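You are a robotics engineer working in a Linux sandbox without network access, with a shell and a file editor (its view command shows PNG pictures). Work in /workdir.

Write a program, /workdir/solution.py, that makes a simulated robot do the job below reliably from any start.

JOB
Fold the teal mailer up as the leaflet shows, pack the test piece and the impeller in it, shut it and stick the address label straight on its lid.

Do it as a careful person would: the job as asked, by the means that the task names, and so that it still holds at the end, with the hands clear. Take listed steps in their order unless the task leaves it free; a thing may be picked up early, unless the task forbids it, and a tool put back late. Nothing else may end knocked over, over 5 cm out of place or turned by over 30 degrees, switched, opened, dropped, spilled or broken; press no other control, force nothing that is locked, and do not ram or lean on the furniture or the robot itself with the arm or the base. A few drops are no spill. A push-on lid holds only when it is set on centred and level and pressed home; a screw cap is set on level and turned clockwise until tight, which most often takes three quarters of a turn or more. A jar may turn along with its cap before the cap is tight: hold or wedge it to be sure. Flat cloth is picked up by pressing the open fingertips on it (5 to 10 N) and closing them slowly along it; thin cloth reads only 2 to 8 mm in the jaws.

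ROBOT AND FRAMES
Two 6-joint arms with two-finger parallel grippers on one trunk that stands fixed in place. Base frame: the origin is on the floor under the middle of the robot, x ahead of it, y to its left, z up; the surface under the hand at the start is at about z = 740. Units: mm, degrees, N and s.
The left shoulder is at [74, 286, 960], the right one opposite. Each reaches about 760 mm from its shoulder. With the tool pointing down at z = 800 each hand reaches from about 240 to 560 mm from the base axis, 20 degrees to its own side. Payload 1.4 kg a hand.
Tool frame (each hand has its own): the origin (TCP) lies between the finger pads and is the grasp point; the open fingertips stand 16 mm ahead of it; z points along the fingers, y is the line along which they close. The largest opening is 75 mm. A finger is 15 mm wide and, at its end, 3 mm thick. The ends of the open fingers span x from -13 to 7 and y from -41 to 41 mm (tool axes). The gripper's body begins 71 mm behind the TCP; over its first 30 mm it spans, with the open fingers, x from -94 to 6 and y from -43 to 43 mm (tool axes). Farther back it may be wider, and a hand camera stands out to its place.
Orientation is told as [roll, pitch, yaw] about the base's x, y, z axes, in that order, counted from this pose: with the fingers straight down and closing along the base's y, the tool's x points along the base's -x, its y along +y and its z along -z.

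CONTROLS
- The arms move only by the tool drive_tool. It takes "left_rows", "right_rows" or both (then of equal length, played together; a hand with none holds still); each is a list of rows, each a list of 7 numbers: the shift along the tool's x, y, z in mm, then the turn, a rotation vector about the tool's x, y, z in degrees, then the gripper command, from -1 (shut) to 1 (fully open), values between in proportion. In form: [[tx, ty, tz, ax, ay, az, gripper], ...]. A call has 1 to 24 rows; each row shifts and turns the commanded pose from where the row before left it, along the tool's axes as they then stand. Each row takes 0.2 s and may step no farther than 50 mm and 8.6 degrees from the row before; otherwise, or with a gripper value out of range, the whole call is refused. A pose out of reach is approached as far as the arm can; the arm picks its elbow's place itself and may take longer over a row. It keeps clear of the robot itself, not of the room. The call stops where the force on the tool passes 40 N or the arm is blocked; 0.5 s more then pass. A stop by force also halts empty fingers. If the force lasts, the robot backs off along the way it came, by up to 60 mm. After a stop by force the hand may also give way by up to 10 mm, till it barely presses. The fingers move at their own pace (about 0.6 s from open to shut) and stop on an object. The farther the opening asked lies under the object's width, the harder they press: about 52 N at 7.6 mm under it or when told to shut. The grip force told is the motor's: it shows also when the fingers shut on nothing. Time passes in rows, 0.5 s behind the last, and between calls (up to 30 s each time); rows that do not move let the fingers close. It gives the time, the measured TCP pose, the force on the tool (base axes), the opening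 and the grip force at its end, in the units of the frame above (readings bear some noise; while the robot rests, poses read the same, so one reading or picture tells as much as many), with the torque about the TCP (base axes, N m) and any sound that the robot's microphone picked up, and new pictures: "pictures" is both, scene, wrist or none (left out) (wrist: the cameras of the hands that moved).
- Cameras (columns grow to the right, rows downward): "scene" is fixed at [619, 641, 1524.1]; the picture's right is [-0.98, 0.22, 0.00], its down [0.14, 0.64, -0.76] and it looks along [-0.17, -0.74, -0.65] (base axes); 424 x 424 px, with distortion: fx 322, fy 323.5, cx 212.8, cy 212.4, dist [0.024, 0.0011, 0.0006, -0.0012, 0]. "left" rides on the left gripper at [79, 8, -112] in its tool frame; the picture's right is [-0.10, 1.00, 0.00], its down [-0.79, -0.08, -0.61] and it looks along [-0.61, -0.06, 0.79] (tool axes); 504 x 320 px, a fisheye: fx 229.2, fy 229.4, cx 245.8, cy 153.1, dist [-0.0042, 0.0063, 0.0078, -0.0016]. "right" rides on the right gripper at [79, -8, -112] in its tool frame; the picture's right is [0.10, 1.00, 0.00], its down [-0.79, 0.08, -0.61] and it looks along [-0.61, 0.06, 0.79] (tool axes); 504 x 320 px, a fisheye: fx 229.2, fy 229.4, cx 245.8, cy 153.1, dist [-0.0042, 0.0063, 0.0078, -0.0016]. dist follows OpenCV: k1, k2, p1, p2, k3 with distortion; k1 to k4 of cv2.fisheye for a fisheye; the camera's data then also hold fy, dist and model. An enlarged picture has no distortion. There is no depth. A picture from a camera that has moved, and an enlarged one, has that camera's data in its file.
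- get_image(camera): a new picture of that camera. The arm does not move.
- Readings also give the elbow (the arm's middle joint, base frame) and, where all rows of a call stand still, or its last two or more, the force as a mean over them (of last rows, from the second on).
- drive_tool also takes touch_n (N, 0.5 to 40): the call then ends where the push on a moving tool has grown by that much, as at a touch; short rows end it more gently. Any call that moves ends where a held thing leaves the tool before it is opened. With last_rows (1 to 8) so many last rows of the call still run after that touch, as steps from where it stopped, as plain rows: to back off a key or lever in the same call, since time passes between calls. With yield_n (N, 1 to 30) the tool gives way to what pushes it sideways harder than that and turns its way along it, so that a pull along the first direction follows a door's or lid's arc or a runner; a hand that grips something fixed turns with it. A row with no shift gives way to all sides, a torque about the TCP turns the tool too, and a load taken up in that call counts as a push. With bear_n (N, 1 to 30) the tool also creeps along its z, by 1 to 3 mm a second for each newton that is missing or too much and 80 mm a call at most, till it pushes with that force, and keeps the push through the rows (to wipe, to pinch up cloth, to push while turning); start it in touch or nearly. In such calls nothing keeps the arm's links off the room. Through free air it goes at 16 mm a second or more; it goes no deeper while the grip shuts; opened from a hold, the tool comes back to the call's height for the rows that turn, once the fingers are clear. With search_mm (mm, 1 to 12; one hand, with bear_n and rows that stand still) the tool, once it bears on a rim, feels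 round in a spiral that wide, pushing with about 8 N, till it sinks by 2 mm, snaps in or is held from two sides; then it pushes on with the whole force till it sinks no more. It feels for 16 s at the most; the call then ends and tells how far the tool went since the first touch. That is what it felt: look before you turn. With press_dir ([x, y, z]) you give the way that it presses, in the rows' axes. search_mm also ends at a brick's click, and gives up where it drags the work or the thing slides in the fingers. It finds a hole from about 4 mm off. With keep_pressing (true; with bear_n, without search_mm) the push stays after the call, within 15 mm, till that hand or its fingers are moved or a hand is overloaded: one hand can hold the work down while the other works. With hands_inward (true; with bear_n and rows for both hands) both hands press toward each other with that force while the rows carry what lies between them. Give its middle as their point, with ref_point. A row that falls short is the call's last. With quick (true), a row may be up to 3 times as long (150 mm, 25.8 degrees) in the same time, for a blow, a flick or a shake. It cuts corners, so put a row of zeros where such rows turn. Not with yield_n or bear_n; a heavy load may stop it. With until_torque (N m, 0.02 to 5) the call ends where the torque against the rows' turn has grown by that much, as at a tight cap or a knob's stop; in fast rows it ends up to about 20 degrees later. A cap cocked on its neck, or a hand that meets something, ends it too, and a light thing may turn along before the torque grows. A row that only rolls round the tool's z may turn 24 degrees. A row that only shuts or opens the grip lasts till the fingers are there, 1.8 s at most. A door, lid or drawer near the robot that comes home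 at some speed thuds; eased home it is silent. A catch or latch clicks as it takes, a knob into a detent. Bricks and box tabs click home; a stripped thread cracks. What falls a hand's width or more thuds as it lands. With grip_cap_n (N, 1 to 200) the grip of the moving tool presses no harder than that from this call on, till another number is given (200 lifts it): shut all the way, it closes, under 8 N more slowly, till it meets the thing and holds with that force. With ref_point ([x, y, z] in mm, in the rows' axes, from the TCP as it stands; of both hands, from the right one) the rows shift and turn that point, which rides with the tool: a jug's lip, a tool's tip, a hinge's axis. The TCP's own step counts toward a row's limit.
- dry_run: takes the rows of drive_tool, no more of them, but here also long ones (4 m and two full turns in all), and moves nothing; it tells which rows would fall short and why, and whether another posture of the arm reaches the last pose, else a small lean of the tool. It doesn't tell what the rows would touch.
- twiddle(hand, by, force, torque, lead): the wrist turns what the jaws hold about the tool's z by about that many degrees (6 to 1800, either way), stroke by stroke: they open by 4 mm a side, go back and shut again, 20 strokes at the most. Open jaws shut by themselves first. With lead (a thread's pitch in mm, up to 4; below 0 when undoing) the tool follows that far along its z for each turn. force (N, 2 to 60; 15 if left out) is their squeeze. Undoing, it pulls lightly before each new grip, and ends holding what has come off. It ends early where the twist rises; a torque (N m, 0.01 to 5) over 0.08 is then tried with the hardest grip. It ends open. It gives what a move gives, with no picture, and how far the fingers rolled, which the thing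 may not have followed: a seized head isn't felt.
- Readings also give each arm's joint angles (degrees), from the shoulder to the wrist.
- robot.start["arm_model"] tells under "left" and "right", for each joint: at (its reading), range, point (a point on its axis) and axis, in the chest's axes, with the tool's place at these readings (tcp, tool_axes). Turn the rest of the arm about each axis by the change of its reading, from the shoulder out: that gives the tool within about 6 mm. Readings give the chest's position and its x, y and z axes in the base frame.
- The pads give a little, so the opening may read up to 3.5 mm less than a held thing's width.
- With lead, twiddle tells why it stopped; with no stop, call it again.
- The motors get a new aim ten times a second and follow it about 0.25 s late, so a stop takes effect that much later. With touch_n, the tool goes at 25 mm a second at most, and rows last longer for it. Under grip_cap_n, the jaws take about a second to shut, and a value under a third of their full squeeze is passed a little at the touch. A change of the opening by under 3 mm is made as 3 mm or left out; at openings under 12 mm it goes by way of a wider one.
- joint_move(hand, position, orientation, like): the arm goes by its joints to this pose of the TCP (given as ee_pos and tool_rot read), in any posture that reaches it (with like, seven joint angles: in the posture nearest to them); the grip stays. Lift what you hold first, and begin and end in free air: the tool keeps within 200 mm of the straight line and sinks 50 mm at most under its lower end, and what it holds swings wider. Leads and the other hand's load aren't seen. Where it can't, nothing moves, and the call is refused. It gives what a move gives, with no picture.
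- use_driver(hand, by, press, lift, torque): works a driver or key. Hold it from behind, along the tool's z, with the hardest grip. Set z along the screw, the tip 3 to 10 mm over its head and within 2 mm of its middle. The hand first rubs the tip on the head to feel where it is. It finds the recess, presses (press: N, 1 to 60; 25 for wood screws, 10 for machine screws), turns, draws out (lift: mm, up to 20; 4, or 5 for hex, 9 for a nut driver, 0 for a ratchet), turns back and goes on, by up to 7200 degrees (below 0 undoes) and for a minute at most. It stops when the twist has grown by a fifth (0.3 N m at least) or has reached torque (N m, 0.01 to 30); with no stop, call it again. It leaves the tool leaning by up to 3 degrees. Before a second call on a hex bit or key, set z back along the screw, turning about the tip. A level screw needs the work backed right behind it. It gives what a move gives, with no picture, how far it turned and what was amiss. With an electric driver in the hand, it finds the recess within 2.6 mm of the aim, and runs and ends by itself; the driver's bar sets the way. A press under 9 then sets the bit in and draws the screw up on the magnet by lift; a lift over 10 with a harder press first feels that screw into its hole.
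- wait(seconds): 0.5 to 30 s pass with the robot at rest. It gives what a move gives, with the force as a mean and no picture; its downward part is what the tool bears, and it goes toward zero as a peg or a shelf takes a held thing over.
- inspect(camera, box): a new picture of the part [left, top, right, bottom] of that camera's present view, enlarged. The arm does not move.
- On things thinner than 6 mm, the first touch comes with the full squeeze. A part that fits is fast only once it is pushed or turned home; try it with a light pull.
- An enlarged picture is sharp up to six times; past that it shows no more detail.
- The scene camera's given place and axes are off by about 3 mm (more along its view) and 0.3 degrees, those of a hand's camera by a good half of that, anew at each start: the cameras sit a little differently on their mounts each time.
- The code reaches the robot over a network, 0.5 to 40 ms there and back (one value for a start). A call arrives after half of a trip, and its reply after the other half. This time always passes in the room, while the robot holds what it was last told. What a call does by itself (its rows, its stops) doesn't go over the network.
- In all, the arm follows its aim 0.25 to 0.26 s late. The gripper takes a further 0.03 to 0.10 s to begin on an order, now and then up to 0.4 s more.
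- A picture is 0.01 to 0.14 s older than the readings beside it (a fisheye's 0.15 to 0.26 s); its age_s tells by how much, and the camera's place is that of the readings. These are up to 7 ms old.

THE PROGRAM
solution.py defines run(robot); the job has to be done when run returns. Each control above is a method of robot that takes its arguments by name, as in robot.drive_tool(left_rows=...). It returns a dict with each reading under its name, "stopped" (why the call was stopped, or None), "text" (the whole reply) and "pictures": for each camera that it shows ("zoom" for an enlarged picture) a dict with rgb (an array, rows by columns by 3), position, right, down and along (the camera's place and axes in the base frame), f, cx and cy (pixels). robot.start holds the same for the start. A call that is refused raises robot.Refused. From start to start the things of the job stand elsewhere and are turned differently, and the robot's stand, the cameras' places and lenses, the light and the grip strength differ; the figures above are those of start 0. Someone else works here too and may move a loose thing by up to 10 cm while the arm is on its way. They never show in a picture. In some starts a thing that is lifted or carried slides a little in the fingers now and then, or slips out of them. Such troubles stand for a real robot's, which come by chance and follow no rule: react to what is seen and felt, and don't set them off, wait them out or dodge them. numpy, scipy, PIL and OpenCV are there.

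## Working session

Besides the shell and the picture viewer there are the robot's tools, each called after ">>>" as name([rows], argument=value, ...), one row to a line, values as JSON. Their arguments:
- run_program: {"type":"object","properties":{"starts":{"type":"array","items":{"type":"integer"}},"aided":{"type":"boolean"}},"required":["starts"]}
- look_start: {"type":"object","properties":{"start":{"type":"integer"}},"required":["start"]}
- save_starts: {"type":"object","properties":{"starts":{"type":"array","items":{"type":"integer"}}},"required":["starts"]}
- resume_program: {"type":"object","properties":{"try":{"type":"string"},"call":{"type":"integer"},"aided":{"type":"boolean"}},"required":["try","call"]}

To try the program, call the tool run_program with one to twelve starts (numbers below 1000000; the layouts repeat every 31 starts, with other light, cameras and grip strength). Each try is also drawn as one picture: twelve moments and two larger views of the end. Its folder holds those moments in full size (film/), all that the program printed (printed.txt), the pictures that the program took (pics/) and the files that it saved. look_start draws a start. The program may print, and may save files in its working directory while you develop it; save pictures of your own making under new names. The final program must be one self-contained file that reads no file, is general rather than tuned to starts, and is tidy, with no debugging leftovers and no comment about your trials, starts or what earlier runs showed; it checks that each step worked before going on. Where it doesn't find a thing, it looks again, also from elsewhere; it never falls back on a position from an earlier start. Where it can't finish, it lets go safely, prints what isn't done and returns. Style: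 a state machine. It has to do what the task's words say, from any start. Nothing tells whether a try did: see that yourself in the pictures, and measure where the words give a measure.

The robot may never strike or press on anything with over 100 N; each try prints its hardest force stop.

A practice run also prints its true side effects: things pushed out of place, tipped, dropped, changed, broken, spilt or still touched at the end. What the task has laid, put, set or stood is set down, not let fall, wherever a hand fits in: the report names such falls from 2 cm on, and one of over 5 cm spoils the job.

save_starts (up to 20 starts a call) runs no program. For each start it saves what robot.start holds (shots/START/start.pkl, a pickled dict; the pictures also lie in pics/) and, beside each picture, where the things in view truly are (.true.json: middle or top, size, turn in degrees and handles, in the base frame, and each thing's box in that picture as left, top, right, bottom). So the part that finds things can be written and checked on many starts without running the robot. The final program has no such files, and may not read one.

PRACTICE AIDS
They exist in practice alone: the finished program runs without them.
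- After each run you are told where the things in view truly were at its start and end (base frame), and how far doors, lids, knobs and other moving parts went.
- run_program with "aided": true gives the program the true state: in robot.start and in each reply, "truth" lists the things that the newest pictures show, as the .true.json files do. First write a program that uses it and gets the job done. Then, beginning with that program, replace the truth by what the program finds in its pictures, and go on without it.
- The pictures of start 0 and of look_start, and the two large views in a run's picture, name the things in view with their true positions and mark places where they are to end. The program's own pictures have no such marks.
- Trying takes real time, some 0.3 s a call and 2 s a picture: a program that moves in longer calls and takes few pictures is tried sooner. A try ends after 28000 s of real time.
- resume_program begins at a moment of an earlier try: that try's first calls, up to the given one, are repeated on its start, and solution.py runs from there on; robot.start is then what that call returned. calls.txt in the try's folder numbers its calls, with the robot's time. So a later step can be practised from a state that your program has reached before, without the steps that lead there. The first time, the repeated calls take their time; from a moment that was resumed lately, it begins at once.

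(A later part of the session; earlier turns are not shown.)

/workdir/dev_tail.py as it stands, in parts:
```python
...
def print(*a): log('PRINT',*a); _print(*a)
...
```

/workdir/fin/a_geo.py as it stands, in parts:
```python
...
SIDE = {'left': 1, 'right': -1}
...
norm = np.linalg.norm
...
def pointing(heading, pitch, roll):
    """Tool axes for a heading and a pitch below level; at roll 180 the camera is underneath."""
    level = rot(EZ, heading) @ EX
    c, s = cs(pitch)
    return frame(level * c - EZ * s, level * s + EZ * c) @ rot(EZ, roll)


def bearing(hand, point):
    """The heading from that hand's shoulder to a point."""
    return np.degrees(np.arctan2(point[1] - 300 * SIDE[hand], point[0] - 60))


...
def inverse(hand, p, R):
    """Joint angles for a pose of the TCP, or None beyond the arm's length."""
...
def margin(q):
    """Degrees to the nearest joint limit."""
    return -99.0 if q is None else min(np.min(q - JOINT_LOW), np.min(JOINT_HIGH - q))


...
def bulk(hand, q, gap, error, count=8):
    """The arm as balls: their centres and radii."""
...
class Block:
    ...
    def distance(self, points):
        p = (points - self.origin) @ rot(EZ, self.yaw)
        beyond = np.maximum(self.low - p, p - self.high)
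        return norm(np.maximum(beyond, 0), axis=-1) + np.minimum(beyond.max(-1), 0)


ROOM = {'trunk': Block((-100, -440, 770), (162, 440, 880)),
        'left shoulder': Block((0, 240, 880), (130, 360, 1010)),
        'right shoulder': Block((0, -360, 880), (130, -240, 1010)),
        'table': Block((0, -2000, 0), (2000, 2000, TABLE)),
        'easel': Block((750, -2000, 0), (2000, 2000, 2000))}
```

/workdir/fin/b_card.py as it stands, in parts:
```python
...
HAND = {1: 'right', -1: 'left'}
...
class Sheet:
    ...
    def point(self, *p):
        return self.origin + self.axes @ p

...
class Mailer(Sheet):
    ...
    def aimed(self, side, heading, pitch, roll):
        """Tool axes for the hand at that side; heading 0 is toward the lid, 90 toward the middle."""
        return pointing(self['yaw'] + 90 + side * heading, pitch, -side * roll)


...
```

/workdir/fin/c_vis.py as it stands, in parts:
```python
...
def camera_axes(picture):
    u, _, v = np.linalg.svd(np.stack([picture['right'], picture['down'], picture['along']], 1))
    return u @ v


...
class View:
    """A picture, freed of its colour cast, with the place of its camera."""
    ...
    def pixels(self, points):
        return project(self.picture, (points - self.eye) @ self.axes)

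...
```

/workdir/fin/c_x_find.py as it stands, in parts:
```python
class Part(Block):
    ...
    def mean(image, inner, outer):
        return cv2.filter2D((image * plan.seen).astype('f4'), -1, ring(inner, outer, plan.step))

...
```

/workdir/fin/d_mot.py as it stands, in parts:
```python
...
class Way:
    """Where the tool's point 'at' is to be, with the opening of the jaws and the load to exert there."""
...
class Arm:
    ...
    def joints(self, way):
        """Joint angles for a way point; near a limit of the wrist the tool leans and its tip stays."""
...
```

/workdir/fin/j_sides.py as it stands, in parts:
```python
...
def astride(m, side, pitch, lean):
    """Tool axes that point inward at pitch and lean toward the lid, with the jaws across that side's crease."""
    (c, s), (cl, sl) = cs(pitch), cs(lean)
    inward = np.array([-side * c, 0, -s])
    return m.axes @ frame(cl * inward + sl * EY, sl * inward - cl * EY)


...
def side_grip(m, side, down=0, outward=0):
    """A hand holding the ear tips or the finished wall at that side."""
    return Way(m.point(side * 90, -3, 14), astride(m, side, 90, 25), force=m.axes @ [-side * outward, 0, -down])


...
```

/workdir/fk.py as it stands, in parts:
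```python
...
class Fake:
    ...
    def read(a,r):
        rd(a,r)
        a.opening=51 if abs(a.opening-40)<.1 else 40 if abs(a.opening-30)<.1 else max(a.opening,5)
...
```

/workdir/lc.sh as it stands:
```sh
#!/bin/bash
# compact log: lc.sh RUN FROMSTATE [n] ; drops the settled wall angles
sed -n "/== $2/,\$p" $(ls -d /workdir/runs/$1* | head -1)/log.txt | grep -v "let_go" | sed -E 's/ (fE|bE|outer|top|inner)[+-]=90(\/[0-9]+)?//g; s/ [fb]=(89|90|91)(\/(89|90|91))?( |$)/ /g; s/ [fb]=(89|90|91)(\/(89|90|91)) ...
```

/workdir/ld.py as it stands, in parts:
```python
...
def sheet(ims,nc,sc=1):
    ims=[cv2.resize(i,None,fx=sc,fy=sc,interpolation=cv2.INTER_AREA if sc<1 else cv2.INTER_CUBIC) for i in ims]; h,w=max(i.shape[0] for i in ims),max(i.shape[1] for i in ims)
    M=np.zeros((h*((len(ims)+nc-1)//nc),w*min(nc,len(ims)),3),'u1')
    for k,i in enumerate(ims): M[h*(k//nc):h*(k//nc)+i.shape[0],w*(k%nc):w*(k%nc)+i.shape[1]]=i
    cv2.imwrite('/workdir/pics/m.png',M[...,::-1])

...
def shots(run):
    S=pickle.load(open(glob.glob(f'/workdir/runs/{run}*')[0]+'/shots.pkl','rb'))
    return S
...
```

View /workdir/pics/m.png

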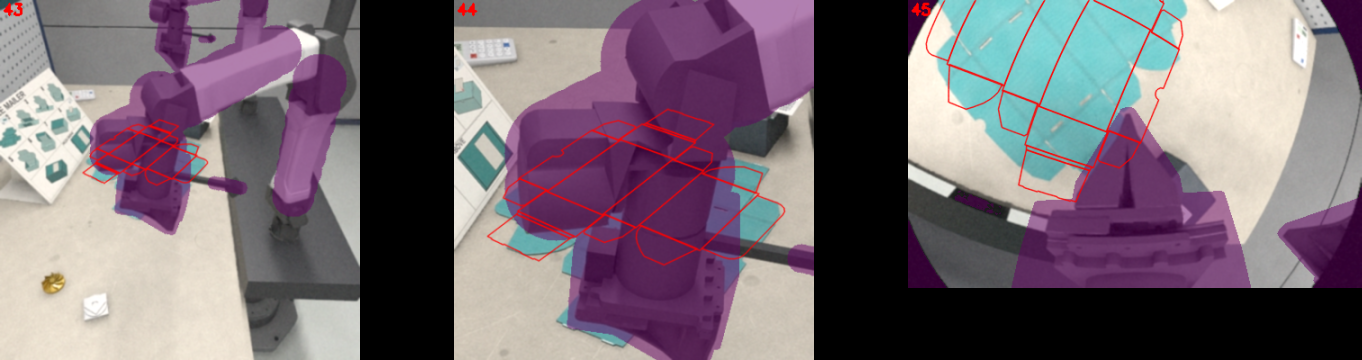

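```bash
cd /workdir; cat > /tmp/as.py <<'EOF'
exec(open('/workdir/ld.py').read())
import glob,json,pickle
cams=[json.load(open(f)) for f in glob.glob('/workdir/runs/08[39]*/pics/000_scene.json')+glob.glob('/workdir/shots/*/pics/000_scene.json')]
if not cams: cams=[pickle.load(open(f,'rb'))['pictures']['scene'] for f in glob.glob('/workdir/shots/*/start.pkl')]
P=np.array([c['position'] for c in cams]+[shots('089_start66')[0]['eye']]); print(len(P),P.min(0),P.max(0),P[-1]); print(np.sort(P[:,0]).round())
T=np.array([[x,y,z] for x in range(250,651,50) for y in range(-300,351,50) for z in (740,)])
def occ(way):
    q=inverse('left',way.p,way.R)
    if margin(q)<6: return None
    c,r=bulk('left',q,0,np.zeros(18)); out=[]
    for p in P:
        d=T-p; d/=norm(d,axis=1,keepdims=True); v=c-p
        dist=norm(v[None]-(d@v.T)[...,None]*d[:,None],axis=-1)-r
        out.append(np.mean(dist.min(1)<5))
    room=min((th.distance(c)-r)[8:].min() for th in ROOM.values())
    return round(np.mean(out),3),round(max(out),2),round(room),q.round()
print(occ(Way(np.array([320,400,970]),pointing(0,80,180))),occ(Way(np.array([250,300,1100]),pointing(0,70,180))))
res=[]
for x in (180,220,260,300):
  for y in (380,440,500,560):
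    for z in (900,940,980):
      for pitch in (70,85):
        h=bearing('left',(x,y)); o=occ(Way(np.array([x,y,z]),pointing(h,pitch,180)))
        if o and o[2]>45: res.append((o[0],o[1],o[2],x,y,z,round(h),pitch,o[3]))
for r in sorted(res,key=lambda r:r[0])[:14]: print(r)
EOF
python3 /tmp/as.py
```

```text
48 [ -347.6 -1297.9  1356.2] [ 663.2 1278.1 2041.4] [ 288.9  788.2 1418.9]
[-348. -168. -127. -101.  -77.  -72.  -71.  -28.  -20.   30.   45.   56.   66.   91.   92.   97.  116.  123.  133.  153.  156.  190.  215.  263.  270.  273.  280.  281.  289.  289.  307.  309.  325.
  360.  363.  366.  399.  399.  437.  443.  460.  471.  473.  478.  479.  485.  619.  663.]
(np.float64(0.161), np.float64(0.77), 107, array([-20.,   1., 101.,  68.,  87., -20.])) None
(np.float64(0.059), np.float64(0.78), 70, 180, 560, 900, 65, 70, array([-65.,  -5., 124.,  41.,  90.,   0.]))
(np.float64(0.06), np.float64(0.46), 56, 180, 440, 980, 49, 70, array([-49., -29., 123.,  67.,  90.,   0.]))
(np.float64(0.067), np.float64(0.67), 74, 180, 560, 940, 65, 70, array([-65.,  -7., 116.,  50.,  90.,   0.]))
(np.float64(0.069), np.float64(0.65), 61, 180, 500, 980, 59, 70, array([-59., -18., 116.,  62.,  90.,   0.]))
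(np.float64(0.07), np.float64(0.63), 98, 180, 560, 900, 65, 85, array([-65.,  10., 108.,  57.,  90.,   0.]))
(np.float64(0.073), np.float64(0.79), 93, 180, 560, 980, 65, 70, array([-65.,  -7., 107.,  59.,  90.,   0.]))
(np.float64(0.073), np.float64(0.56), 56, 220, 380, 980, 27, 70, array([-27., -30., 123.,  67.,  90.,   0.]))
(np.float64(0.074), np.float64(0.66), 46, 180, 500, 900, 59, 85, array([-59.,  -2., 120.,  56.,  90.,   0.]))
(np.float64(0.076), np.float64(0.86), 111, 180, 560, 940, 65, 85, array([-65.,   8., 101.,  66.,  90.,   0.]))
(np.float64(0.077), np.float64(0.64), 48, 180, 440, 940, 49, 85, array([-49., -14., 122.,  67.,  90.,   0.]))
(np.float64(0.077), np.float64(0.68), 80, 220, 560, 900, 58, 70, array([-58.,  -1., 120.,  41.,  90.,  -0.]))
(np.float64(0.078), np.float64(0.8), 68, 180, 500, 940, 59, 85, array([-59.,  -3., 113.,  66.,  90.,   0.]))
(np.float64(0.079), np.float64(0.63), 85, 180, 440, 980, 49, 85, array([-49., -14., 113.,  77.,  90.,   0.]))
(np.float64(0.08), np.float64(0.49), 56, 220, 440, 980, 41, 70, array([-41., -23., 119.,  64.,  90.,   0.]))
```

```bash
cd /workdir; for s in 38 71 73; do echo "-- $s"; grep -E "seek (test|imp)|PRINT|pick:" runs/089_start$s/log.txt | sed -E 's/^\[[0-9]+ [0-9]+s\] +//' | cut -c1-130 | head -11; done; for s in 52 53 58 71; do echo "-- $s"; grep -E -A1 "limit at 40" runs/089_start$s/log.txt | grep -v PRINT | grep -v "^--" | grep -v "==" | cut -c1-100 ; grep -E "stopped at" runs/089_start$s/log.txt | cut -c1-200; done
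```

```text
-- 38
seek test piece [608.2 315.8 740. ] err [4.2 1.8] yaw -12 -102.0
seek impeller [445.  277.5 740. ] err [4.  2.5] yaw 0 -38.0
pick:1169 l tip [-317.   220.9   48.7] err [-0.1 -2.9 -6.3] push [ 0.2  0.9 -0.7] gap 50.9
pick:1169 l tip [-315.8   57.4   55.7] err [0.9 1.2 0.7] push [ 0.   0.2 -0.7] gap 40.0
PRINT Trying to move the impeller out of the way: the impeller is not in the jaws
seek impeller [432.5 277.5 740. ] err [0.5 2.5] yaw 0 -38.0
pick:1169 l tip [-321.1   36.9   49.1] err [-1.5 -7.1 -5.9] push [-0.   0.1  1.9] gap 51.1
pick:1169 l tip [-368.6  141.1   53.8] err [-0.4  0.2 -1.2] push [ 0.1 -0.   0.1] gap 40.0
PRINT Trying to pack the test piece: the test piece is not in the jaws
seek test piece [606.8 446.5 740. ] err [3.8 3.5] yaw 105 -74.0
pick:1169 l tip [-372.6  195.4   46.5] err [ 1.5 -3.6 -8.5] push [-0.1  0.1  0.9] gap 51.1
-- 71
seek test piece [356.8 187.5 740. ] err [-0.2 -0.5] yaw 114 -155.0
seek impeller [377.5 335.  740. ] err [0.5 3. ] yaw 0 -85.0
pick:1169 l tip [ -6.6 362.6  54.6] err [-0.1 -0.2 -0.4] push [ 0.1  0.1 -0. ] gap 39.7
PRINT Trying to move the test piece out of the way: the test piece is not in the jaws
seek test piece [267.5 166.8 740. ] err [ 0.5 -0.2] yaw 18 -163.0
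pick:1169 l tip [-98.6 376.7  54.7] err [-1.1  2.8 -0.3] push [ 0.1 -0.6 -0.4] gap 51.1
pick:1169 l tip [ 58.  495.4  52.4] err [-5.6  1.2 -2.6] push [ 0.7 -0.1 -0.1] gap 50.8
PRINT Trying to lay the flat mailer out: stopped in row 15 (left hand): the force on the tool passed its limit at 40 N
pick:1169 l tip [-323.5  138.5   49.3] err [-0.  -6.1 -5.7] push [ 0.2 -0.6  2.2] gap 51.1
pick:1169 l tip [-383.2    9.3   51.4] err [ 0.2 -6.9 -3.6] push [0.1 0.7 0.2] gap 51.1
-- 73
seek test piece [307.5 179.2 740. ] err [ 5.5 -1.8] yaw -14 76.0
seek impeller [445.  422.5 740. ] err [-5.  -2.5] yaw 0 102.0
pick:1169 l tip [-118.2 -161.6   55. ] err [-0.1 -1.2 -0. ] push [ 0.1  0.1 -0.7] gap 51.1
pick:1169 l tip [-313.5   38.2   54.8] err [ 1.7  0.6 -0.2] push [-0.3 -0.4  0.6] gap 40.0
PRINT Trying to move the impeller out of the way: the impeller is not in the jaws
seek impeller [487.5 420.  740. ] err [6.5 1. ] yaw 0 101.0
pick:1169 l tip [-299.6   70.5   47.6] err [ 1.7 -7.4 -7.4] push [-0.3 -0.2  2.2] gap 51.1
PRINT Trying to roll the left wall: row 9 (row 9: the arm would meet the other arm; short by 4.0 mm and 3.0 degrees)
pick:1169 l tip [-366.7  123.1   48.3] err [ 3.  -2.8 -6.7] push [-0.1 -0.2  1.3] gap 51.1
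pick:1169 l tip [-421.7   -1.    47.9] err [ 4.  -4.7 -7.1] push [ 0.  -0.1  1.9] gap 51.1
PRINT Trying to turn the wings in: the right wing is not in the jaws
-- 52
[149 262s] STOP stopped in row 13 (right hand): the force on the tool passed its limit at 40 N (the 
[151 265s] STOP stopped in row 4 (left hand): the force on the tool changed by as much as was asked;
[153 268s]     let_go:1305 l tip [-45.6 -37.2  20.2] err [-0.1 -0.1 -0. ] push [0. 0. 0.] gap 22.1
[173 308s] STOP stopped in row 12 (right hand): the force on the tool passed its limit at 40 N (the 
[175 310s] STOP stopped in row 3 (left hand): the force on the tool changed by as much as was asked;
[177 313s]     let_go:1305 l tip [-54.4 -23.7  19.3] err [ 0.2 -0.1 -0.1] push [-0.  -0.   0.2] gap 
[469 924s] STOP stopped in row 6 (left hand): the force on the tool passed its limit at 40 N (the re
[471 926s] STOP stopped in row 2 (left hand): the force on the tool changed by as much as was asked;
[476 937s] STOP stopped in row 6 (left hand): the force on the tool passed its limit at 40 N (the re
[478 939s] STOP stopped in row 3 (left hand): the force on the tool changed by as much as was asked;
[152 266s]    stopped at {'left': array([18. , 66.7, 52.1, 63.6, 90. , 28.6]), 'right': array([17. , 44.9, 94.6, 15.3, 87. , -0.4])}
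[176 311s]    stopped at {'left': array([19.4, 60.5, 64.3, 56.3, 89.6, 29.6]), 'right': array([17.3, 48. , 89.3, 41. , 88.1, 27.9])}
[472 927s]    stopped at {'left': array([ 26.2,  55.9,  57.6,  51. ,  78. , -31.8]), 'right': array([-21.9,  -1.6, 103.5,  65. ,  84.4, -20.2])}
[479 940s]    stopped at {'left': array([ 30.6,  51.3,  66.5,  45.9,  79.5, -27.7]), 'right': array([-21.8,  -1.6, 103.5,  65. ,  84.4, -20.2])}
-- 53
[408 825s] STOP stopped in row 6 (left hand): the force on the tool passed its limit at 40 N (the re
[410 827s] STOP stopped in row 2 (left hand): the force on the tool changed by as much as was asked;
[411 828s]    stopped at {'left': array([ 32.7,  48.1,  71.5,  39.8,  78.4, -30.2]), 'right': array([-21.1,  -2.5, 103.4,  64.2,  88.1, -20.5])}
-- 58
[168 305s] STOP stopped in row 13 (right hand): the force on the tool passed its limit at 40 N (the 
[170 308s] STOP stopped in row 4 (left hand): the force on the tool changed by as much as was asked;
[172 311s]     let_go:1305 l tip [-56.9 -22.5  19.3] err [ 0.  -0.5  0.1] push [0.1 0.1 0.2] gap 22.
[171 309s]    stopped at {'left': array([18.6, 56. , 72.4, 48.7, 92.4, 19.4]), 'right': array([22.4, 46.7, 91.9, 40.3, 88.8, 29.7])}
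-- 71
[192 329s] STOP stopped in row 15 (left hand): the force on the tool passed its limit at 40 N (the r
[194 332s] STOP stopped in row 5 (left hand): the force on the tool changed by as much as was asked;
[196 335s]     let_go:1305 l tip [218.4 100.4  19.1] err [-1.  -0.   0.3] push [ 0.2 -0.1 -0.3] gap 
[497 975s] STOP stopped in row 6 (left hand): the force on the tool passed its limit at 40 N (the re
[499 977s] STOP stopped in row 3 (left hand): the force on the tool changed by as much as was asked;
[195 333s]    stopped at {'left': array([ 11.9,  33.1, 117.8,   6.3,  89.7,   1.9]), 'right': array([29.9, 57.6, 69.4, 51.5, 91. , 46.8])}
[500 978s]    stopped at {'left': array([ 27.7,  53.6,  61.5,  47.6,  79.2, -29.7]), 'right': array([-20. ,   1.8, 101.2,  68.4,  86.8, -12.8])}
```

```bash
cd /workdir; for s in 52 71; do echo "-- $s"; W=125 ./lc.sh 089_start$s lay_out 60 | sed '/== take_front/,$d' | grep -vE "changed by as much|stopped at|^end|PRINT"; done
```

```text
-- 52
== lay_out
fit [41] seen 0.96 box 445,-101,-98 err -0.8,0.7,0.2 
fit [42] seen 0.99 box 445,-101,-98 err -0.7,-1.0,0.2 
fit [43, 44] seen 0.97 box 445,-101,-98 err -0.4,-1.1,0.2 
lay_out:1291 l tip [-297.3 -26.2 36. ] err [-1. -0.9 -2. ] push [0.1 -0. 0.4] gap 0.0
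lay_out:1291 r tip [-6.9 -90.7 37.8] err [3.5 1.1 -0.2] push [-0.7 -0.2 -0.7] gap 0.0
fit [45, 46] seen 0.96 box 476,83,-141 err -0.8,-1.4,0.0 
STOP stopped in row 13 (right hand): the force on the tool passed its limit at 40 N (the readings are from after the stop); t
lay_out:1291 l tip [-45.5 -37.1 20.2] err [0. 0. 0.] push [0. 0. 0.] gap 0.0
lay_out:1291 r tip [125.3 210.8 17.5] err [0. 0. 0.] push [0. 0. 0.] gap 0.0
== lay_out
fit [47] seen 0.87 box 454,95,-148 err -1.9,0.0,0.4 
fit [48] seen 0.96 box 454,95,-148 err -1.7,-1.7,0.4 
fit [49, 50] seen 0.97 box 454,95,-148 err -0.8,-1.0,0.3 
lay_out:1291 l tip [-29.3 -20.1 36.2] err [4. 1.4 -1.8] push [-0.6 -0.2 -1.2] gap 0.0
lay_out:1291 r tip [208. 154. 39.3] err [1.5 1.8 1.3] push [-0.6 -0.4 -1.2] gap 0.0
fit [51, 52] seen 0.94 box 432,86,-153 err -1.8,-0.4,0.2 
STOP stopped in row 12 (right hand): the force on the tool passed its limit at 40 N (the readings are from after the stop); t
lay_out:1291 l tip [-54.6 -23.6 19.5] err [0. 0. 0.] push [0. 0. 0.] gap 0.0
lay_out:1291 r tip [115.9 222.9 16. ] err [0. 0. 0.] push [0. 0. 0.] gap 0.0
== lay_out
fit [53] seen 0.92 box 427,92,-158 err -2.7,-0.3,0.1 
fit [54] seen 0.95 box 427,92,-158 err -2.4,-1.5,0.1 
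fit [55, 56] seen 0.95 box 427,92,-158 err -1.4,-0.3,-0.2 
lay_out:1291 l tip [-55.8 -19.1 36.2] err [-0.4 -0.1 -1.8] push [0. -0.1 -0.6] gap 0.0
lay_out:1291 r tip [150.3 195.5 37. ] err [1.5 0.1 -1. ] push [-0. 0.2 2.2] gap 0.0
fit [57, 58] seen 0.96 box 421,97,-164 err -1.3,-1.0,-0.1 
lay_out:1291 l tip [45.5 -53.2 36.6] err [-2.7 -4.2 -1.4] push [0.5 0.8 0.4] gap 0.0
lay_out:1291 r tip [18.5 244.2 38. ] err [1. -1.4 0. ] push [-0.3 0.1 -0.3] gap 0.0
fit [59, 60] seen 0.93 box 415,110,-175 err -1.6,-0.4,-0.2 
-- 71
== lay_out
fit [52] seen 0.89 box 485,-149,20 err 2.3,-1.2,0.1 
fit [53] seen 0.93 box 485,-149,20 err 2.6,-1.9,0.1 
fit [54, 55] seen 0.88 box 485,-149,20 err 2.7,-2.7,0.1 
lay_out:1291 l tip [26.9 301.2 38.6] err [-0.1 -2. 0.6] push [0.3 0.2 -0.5] gap 0.0
lay_out:1291 r tip [-33.9 17.8 34.8] err [-0.4 0.4 -3.2] push [-0. -0.1 1.3] gap 0.0
fit [56, 57] seen 0.95 box 508,-60,53 err 2.1,-1.4,0.1 
lay_out:1291 l tip [-12.3 215.1 37.6] err [-2.7 -0.6 -0.4] push [0.5 0.1 0.4] gap 0.0
lay_out:1291 r tip [-91.7 -84. 34.1] err [-2.4 2.1 -3.9] push [-0.2 -0.1 3.5] gap 0.0
fit [58, 59] seen 0.91 box 507,-11,82 err 1.7,-1.4,-0.2 
STOP stopped in row 15 (left hand): the force on the tool passed its limit at 40 N (the readings are from after the stop); th
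lay_out:1291 l tip [219.4 100.4 18.8] err [0. 0. 0.] push [0. 0. 0.] gap 0.0
lay_out:1291 r tip [-49.5 64.2 20.4] err [0. 0. 0.] push [0. 0. 0.] gap 0.0
== lay_out
fit [60] seen 0.96 box 525,18,97 err 1.5,-0.6,0.2 
fit [61] seen 0.94 box 525,18,97 err 1.7,-1.6,0.2 
fit [62, 63] seen 0.96 box 525,18,97 err 2.0,-1.6,0.1 
lay_out:1291 l tip [202. 144.8 39. ] err [3.1 -2. 1. ] push [-0.8 0.1 -1. ] gap 0.0
lay_out:1291 r tip [-84.6 79.6 35.5] err [-2.6 0. -2.5] push [0.2 0.2 0.1] gap 0.0
fit [64, 65] seen 0.95 box 495,74,155 err 2.5,-1.2,-0.0 
lay_out:1291 l tip [49.6 -39.2 38. ] err [0.5 1. -0. ] push [0.2 -0.2 0.4] gap 0.0
lay_out:1291 r tip [32.2 256.3 37.1] err [-0.4 0.8 -0.9] push [0.1 0. -0.2] gap 0.0
fit [66, 67] seen 0.93 box 456,104,170 err 1.8,-1.1,0.2 
lay_out:1291 l tip [-6.1 -28.8 36.7] err [1.4 -0. -1.3] push [0.5 -0.1 1.3] gap 0.0
lay_out:1291 r tip [58.3 259.4 38.1] err [3.9 -1.4 0.1] push [-0.4 0.9 2. ] gap 0.0
fit [68, 69] seen 0.95 box 440,108,174 err 0.9,-0.4,-0.1 
lay_out:1291 l tip [-25.5 -24.2 37.9] err [1.1 1.1 -0.1] push [-0.1 -0.2 0.7] gap 0.0
lay_out:1291 r tip [54.8 257.4 37.3] err [1.2 -2.4 -0.7] push [-0.1 0.6 -0.2] gap 0.0
fit [70, 71] seen 0.92 box 426,110,177 err 0.6,-0.3,0.0 
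```

```bash
cd /workdir; cat > /tmp/ap.py <<'EOF'
exec(open('/workdir/ld.py').read())
Z=np.zeros(18)
def ap(ql,qr,gl=0,gr=8):
    (a,ra),(b,rb)=bulk('left',np.array(ql),gl,Z),bulk('right',np.array(qr),gr,Z); D=cdist(a,b)-ra[:,None]-rb; i,j=np.unravel_index(D.argmin(),D.shape); return round(D.min()),i//8,j//8
print(ap([19.7, 9.6, 121.5, 33.3, 87.4, -80.7],[48.5, 48.3, 83.9, 29.2, 110. , 39.8]))
for y in (55,90,132,182):
  m=Mailer(x=412,y=y,yaw=-90)
  for side in (1,-1):
    hand,holder=HAND[side],HAND[-side]; h=side_grip(m,-side); qh=inverse(holder,h.p,h.R); out=[]
    for nm,R in (('old',m.aimed(side,20,75,270)),('90',m.aimed(side,20,75,90)),('40',m.aimed(side,40,70,270)),('180',m.aimed(side,20,75,180)),('h90',m.aimed(side,90,75,180)),('h70',m.aimed(side,70,72,180)),('astr',astride(m,side,90,22)),('astr80',astride(m,side,78,22))):
        r=[]
        for up in (0,40):
            w=Way(m.point(side*88,0,66+up),R); q=inverse(hand,w.p,w.R)
            r.append((round(margin(q)),ap(*((qh,q) if side==1 else (q,qh)))[0] if q is not None else None))
        out.append(f'{nm} {min(x[0] for x in r)}/{min(x[1] for x in r)}')
    print(y,side,' | '.join(out))
EOF
python3 /tmp/ap.py
```

```text
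(1, np.int64(7), np.int64(4))
55 1 old 46/17 | 90 16/57 | 40 31/55 | 180 42/57 | h90 35/42 | h70 44/44 | astr 48/49 | astr80 60/93
55 -1 old 40/15 | 90 31/57 | 40 17/52 | 180 49/49 | h90 38/26 | h70 46/26 | astr 57/55 | astr80 55/81
90 1 old 42/21 | 90 12/55 | 40 35/59 | 180 38/57 | h90 32/48 | h70 41/50 | astr 44/50 | astr80 58/94
90 -1 old 35/15 | 90 37/54 | 40 12/54 | 180 50/48 | h90 38/23 | h70 46/23 | astr 57/59 | astr80 52/77
132 1 old 36/25 | 90 7/51 | 40 38/58 | 180 31/59 | h90 27/56 | h70 37/58 | astr 37/53 | astr80 54/96
132 -1 old 28/10 | 90 44/51 | 40 4/50 | 180 51/46 | h90 37/21 | h70 45/19 | astr 54/57 | astr80 51/73
182 1 old 25/26 | 90 3/47 | 40 42/50 | 180 18/63 | h90 14/62 | h70 28/65 | astr 27/57 | astr80 47/101
182 -1 old 19/6 | 90 52/47 | 40 -5/45 | 180 51/45 | h90 32/18 | h70 43/15 | astr 51/53 | astr80 51/68
```

```bash
cd /workdir; cat > /tmp/tr.py <<'EOF'
import pickle,glob,numpy as np
E=[]
for f in glob.glob('/workdir/runs/089*/joints.pkl'):
    for j in pickle.load(open(f,'rb')):
        if j[-1]=='travel': E.append((np.linalg.norm(j[7]),f.split('/')[-2],j[0],j[2]))
e=np.array([x[0] for x in E]); print(len(e),np.percentile(e,[50,90,99]).round(1))
for x in sorted(E)[::-1]:
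    if x[0]>13 and '73' not in x[1]: print(round(x[0]),*x[1:],end=' | ')
EOF
python3 /tmp/tr.py | cut -c1-900
cat > /tmp/gr.py <<'EOF'
exec(open('/workdir/ld.py').read())
for pitch in (90,76,62,50,40):
    print(pitch,[max([r for r in range(200,800,10) if margin(inverse('left',*(lambda w:(w.p,w.R))(Way(np.array([60+r,300,745.]),pointing(turn,pitch,roll)))))>3] or [0]) for roll in (180,0) for turn in (0,45,90)])
EOF
python3 /tmp/gr.py
```

```text
877 [ 2.   4.4 26. ]
16 089_start66 park left | 15 089_start53 pack left | 
90 [480, 500, 530, 0, 0, 530]
76 [550, 540, 530, 0, 220, 520]
62 [610, 590, 520, 0, 300, 510]
50 [660, 620, 510, 0, 330, 490]
40 [700, 650, 500, 0, 340, 470]
```

```bash
cd /workdir; cat > /tmp/as.py <<'EOF'
exec(open('/workdir/ld.py').read())
import glob,json,pickle
P=np.array([pickle.load(open(f,'rb'))['pictures']['scene']['position'] for f in glob.glob('/workdir/shots/*/start.pkl')]+[json.load(open(f))['position'] for f in glob.glob('/workdir/runs/08[39]*/pics/000_scene.json')])
T=np.array([[x,y,740] for x in range(250,651,50) for y in range(-250,301,50)])
def occ(hand,c):
    x,y,z,h,p=c; way=Way(np.array([x,y*SIDE[hand],z]),pointing(h*SIDE[hand],p,180)); q=inverse(hand,way.p,way.R); c,r=bulk(hand,q,0,np.zeros(18)); out=[]
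    for p in P:
        d=T-p; d/=norm(d,axis=1,keepdims=True); out.append(np.mean(np.any(norm(np.cross(d[:,None],c-p),axis=-1)<r+5,1)))
    return np.array(out),round(margin(q)),round(min((th.distance(c)-r)[8:].min() for th in ROOM.values()))
C=[(320,400,970,0,80),(220,420,990,37,70),(200,560,940,62,80),(380,560,920,39,70)]
O={h:[occ(h,c) for c in C] for h in SIDE}; print([o[1:] for o in O['left']])
for sel in ([0],[0,1],[0,2],[0,1,2],[0,1,2,3]):
    t=sum(np.min([O[h][i][0] for i in sel],0) for h in SIDE); print(sel,np.sort(t)[::-1][:10].round(2),t.mean().round(3))
t=sum(np.min([O[h][i][0] for i in (0,1,2)],0) for h in SIDE); print(P[np.argsort(-t)[:4]])
EOF
python3 /tmp/as.py
```

```text
[(20, 107), (21, 66), (27, 101), (38, 168)]
[0] [0.8 0.8 0.7 0.6 0.6 0.5 0.5 0.5 0.5 0.5] 0.32
[0, 1] [0.6 0.4 0.4 0.4 0.3 0.3 0.3 0.3 0.3 0.3] 0.148
[0, 2] [0.4 0.4 0.3 0.3 0.3 0.3 0.3 0.3 0.3 0.3] 0.105
[0, 1, 2] [0.4 0.4 0.3 0.3 0.3 0.3 0.3 0.3 0.3 0.3] 0.105
[0, 1, 2, 3] [0.4 0.4 0.3 0.3 0.3 0.3 0.3 0.3 0.3 0.3] 0.105
[[  -71.5  -988.3  1680.3]
 [ -101.4  1209.2  1990.9]
 [  -71.3 -1035.5  1689. ]
 [  -20.   1208.   1853.5]]
```

```bash
cd /workdir; cat > /tmp/mo.py <<'EOF'
exec(open('/workdir/ld.py').read())
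import glob,pickle
ims=[]
for f in sorted(glob.glob('/workdir/shots/*/start.pkl'))[:31:2]:
    p=pickle.load(open(f,'rb'))['pictures']['scene']; v=View(p,p['position'],camera_axes(p)); im=(255*np.clip(v.rgb/np.percentile(v.rgb,99),0,1)**.7).astype('u1').copy()
    for s in (1,-1):
        a,b=v.pixels(np.array([[200,560*s,740],[200,560*s,940.]])).astype(int); cv2.line(im,a.tolist(),b.tolist(),(255,0,0),3)
    ims.append(cv2.resize(im,(300,300)))
sheet(ims,4,0.9)
EOF
python3 /tmp/mo.py
```

```text
(no output)
```

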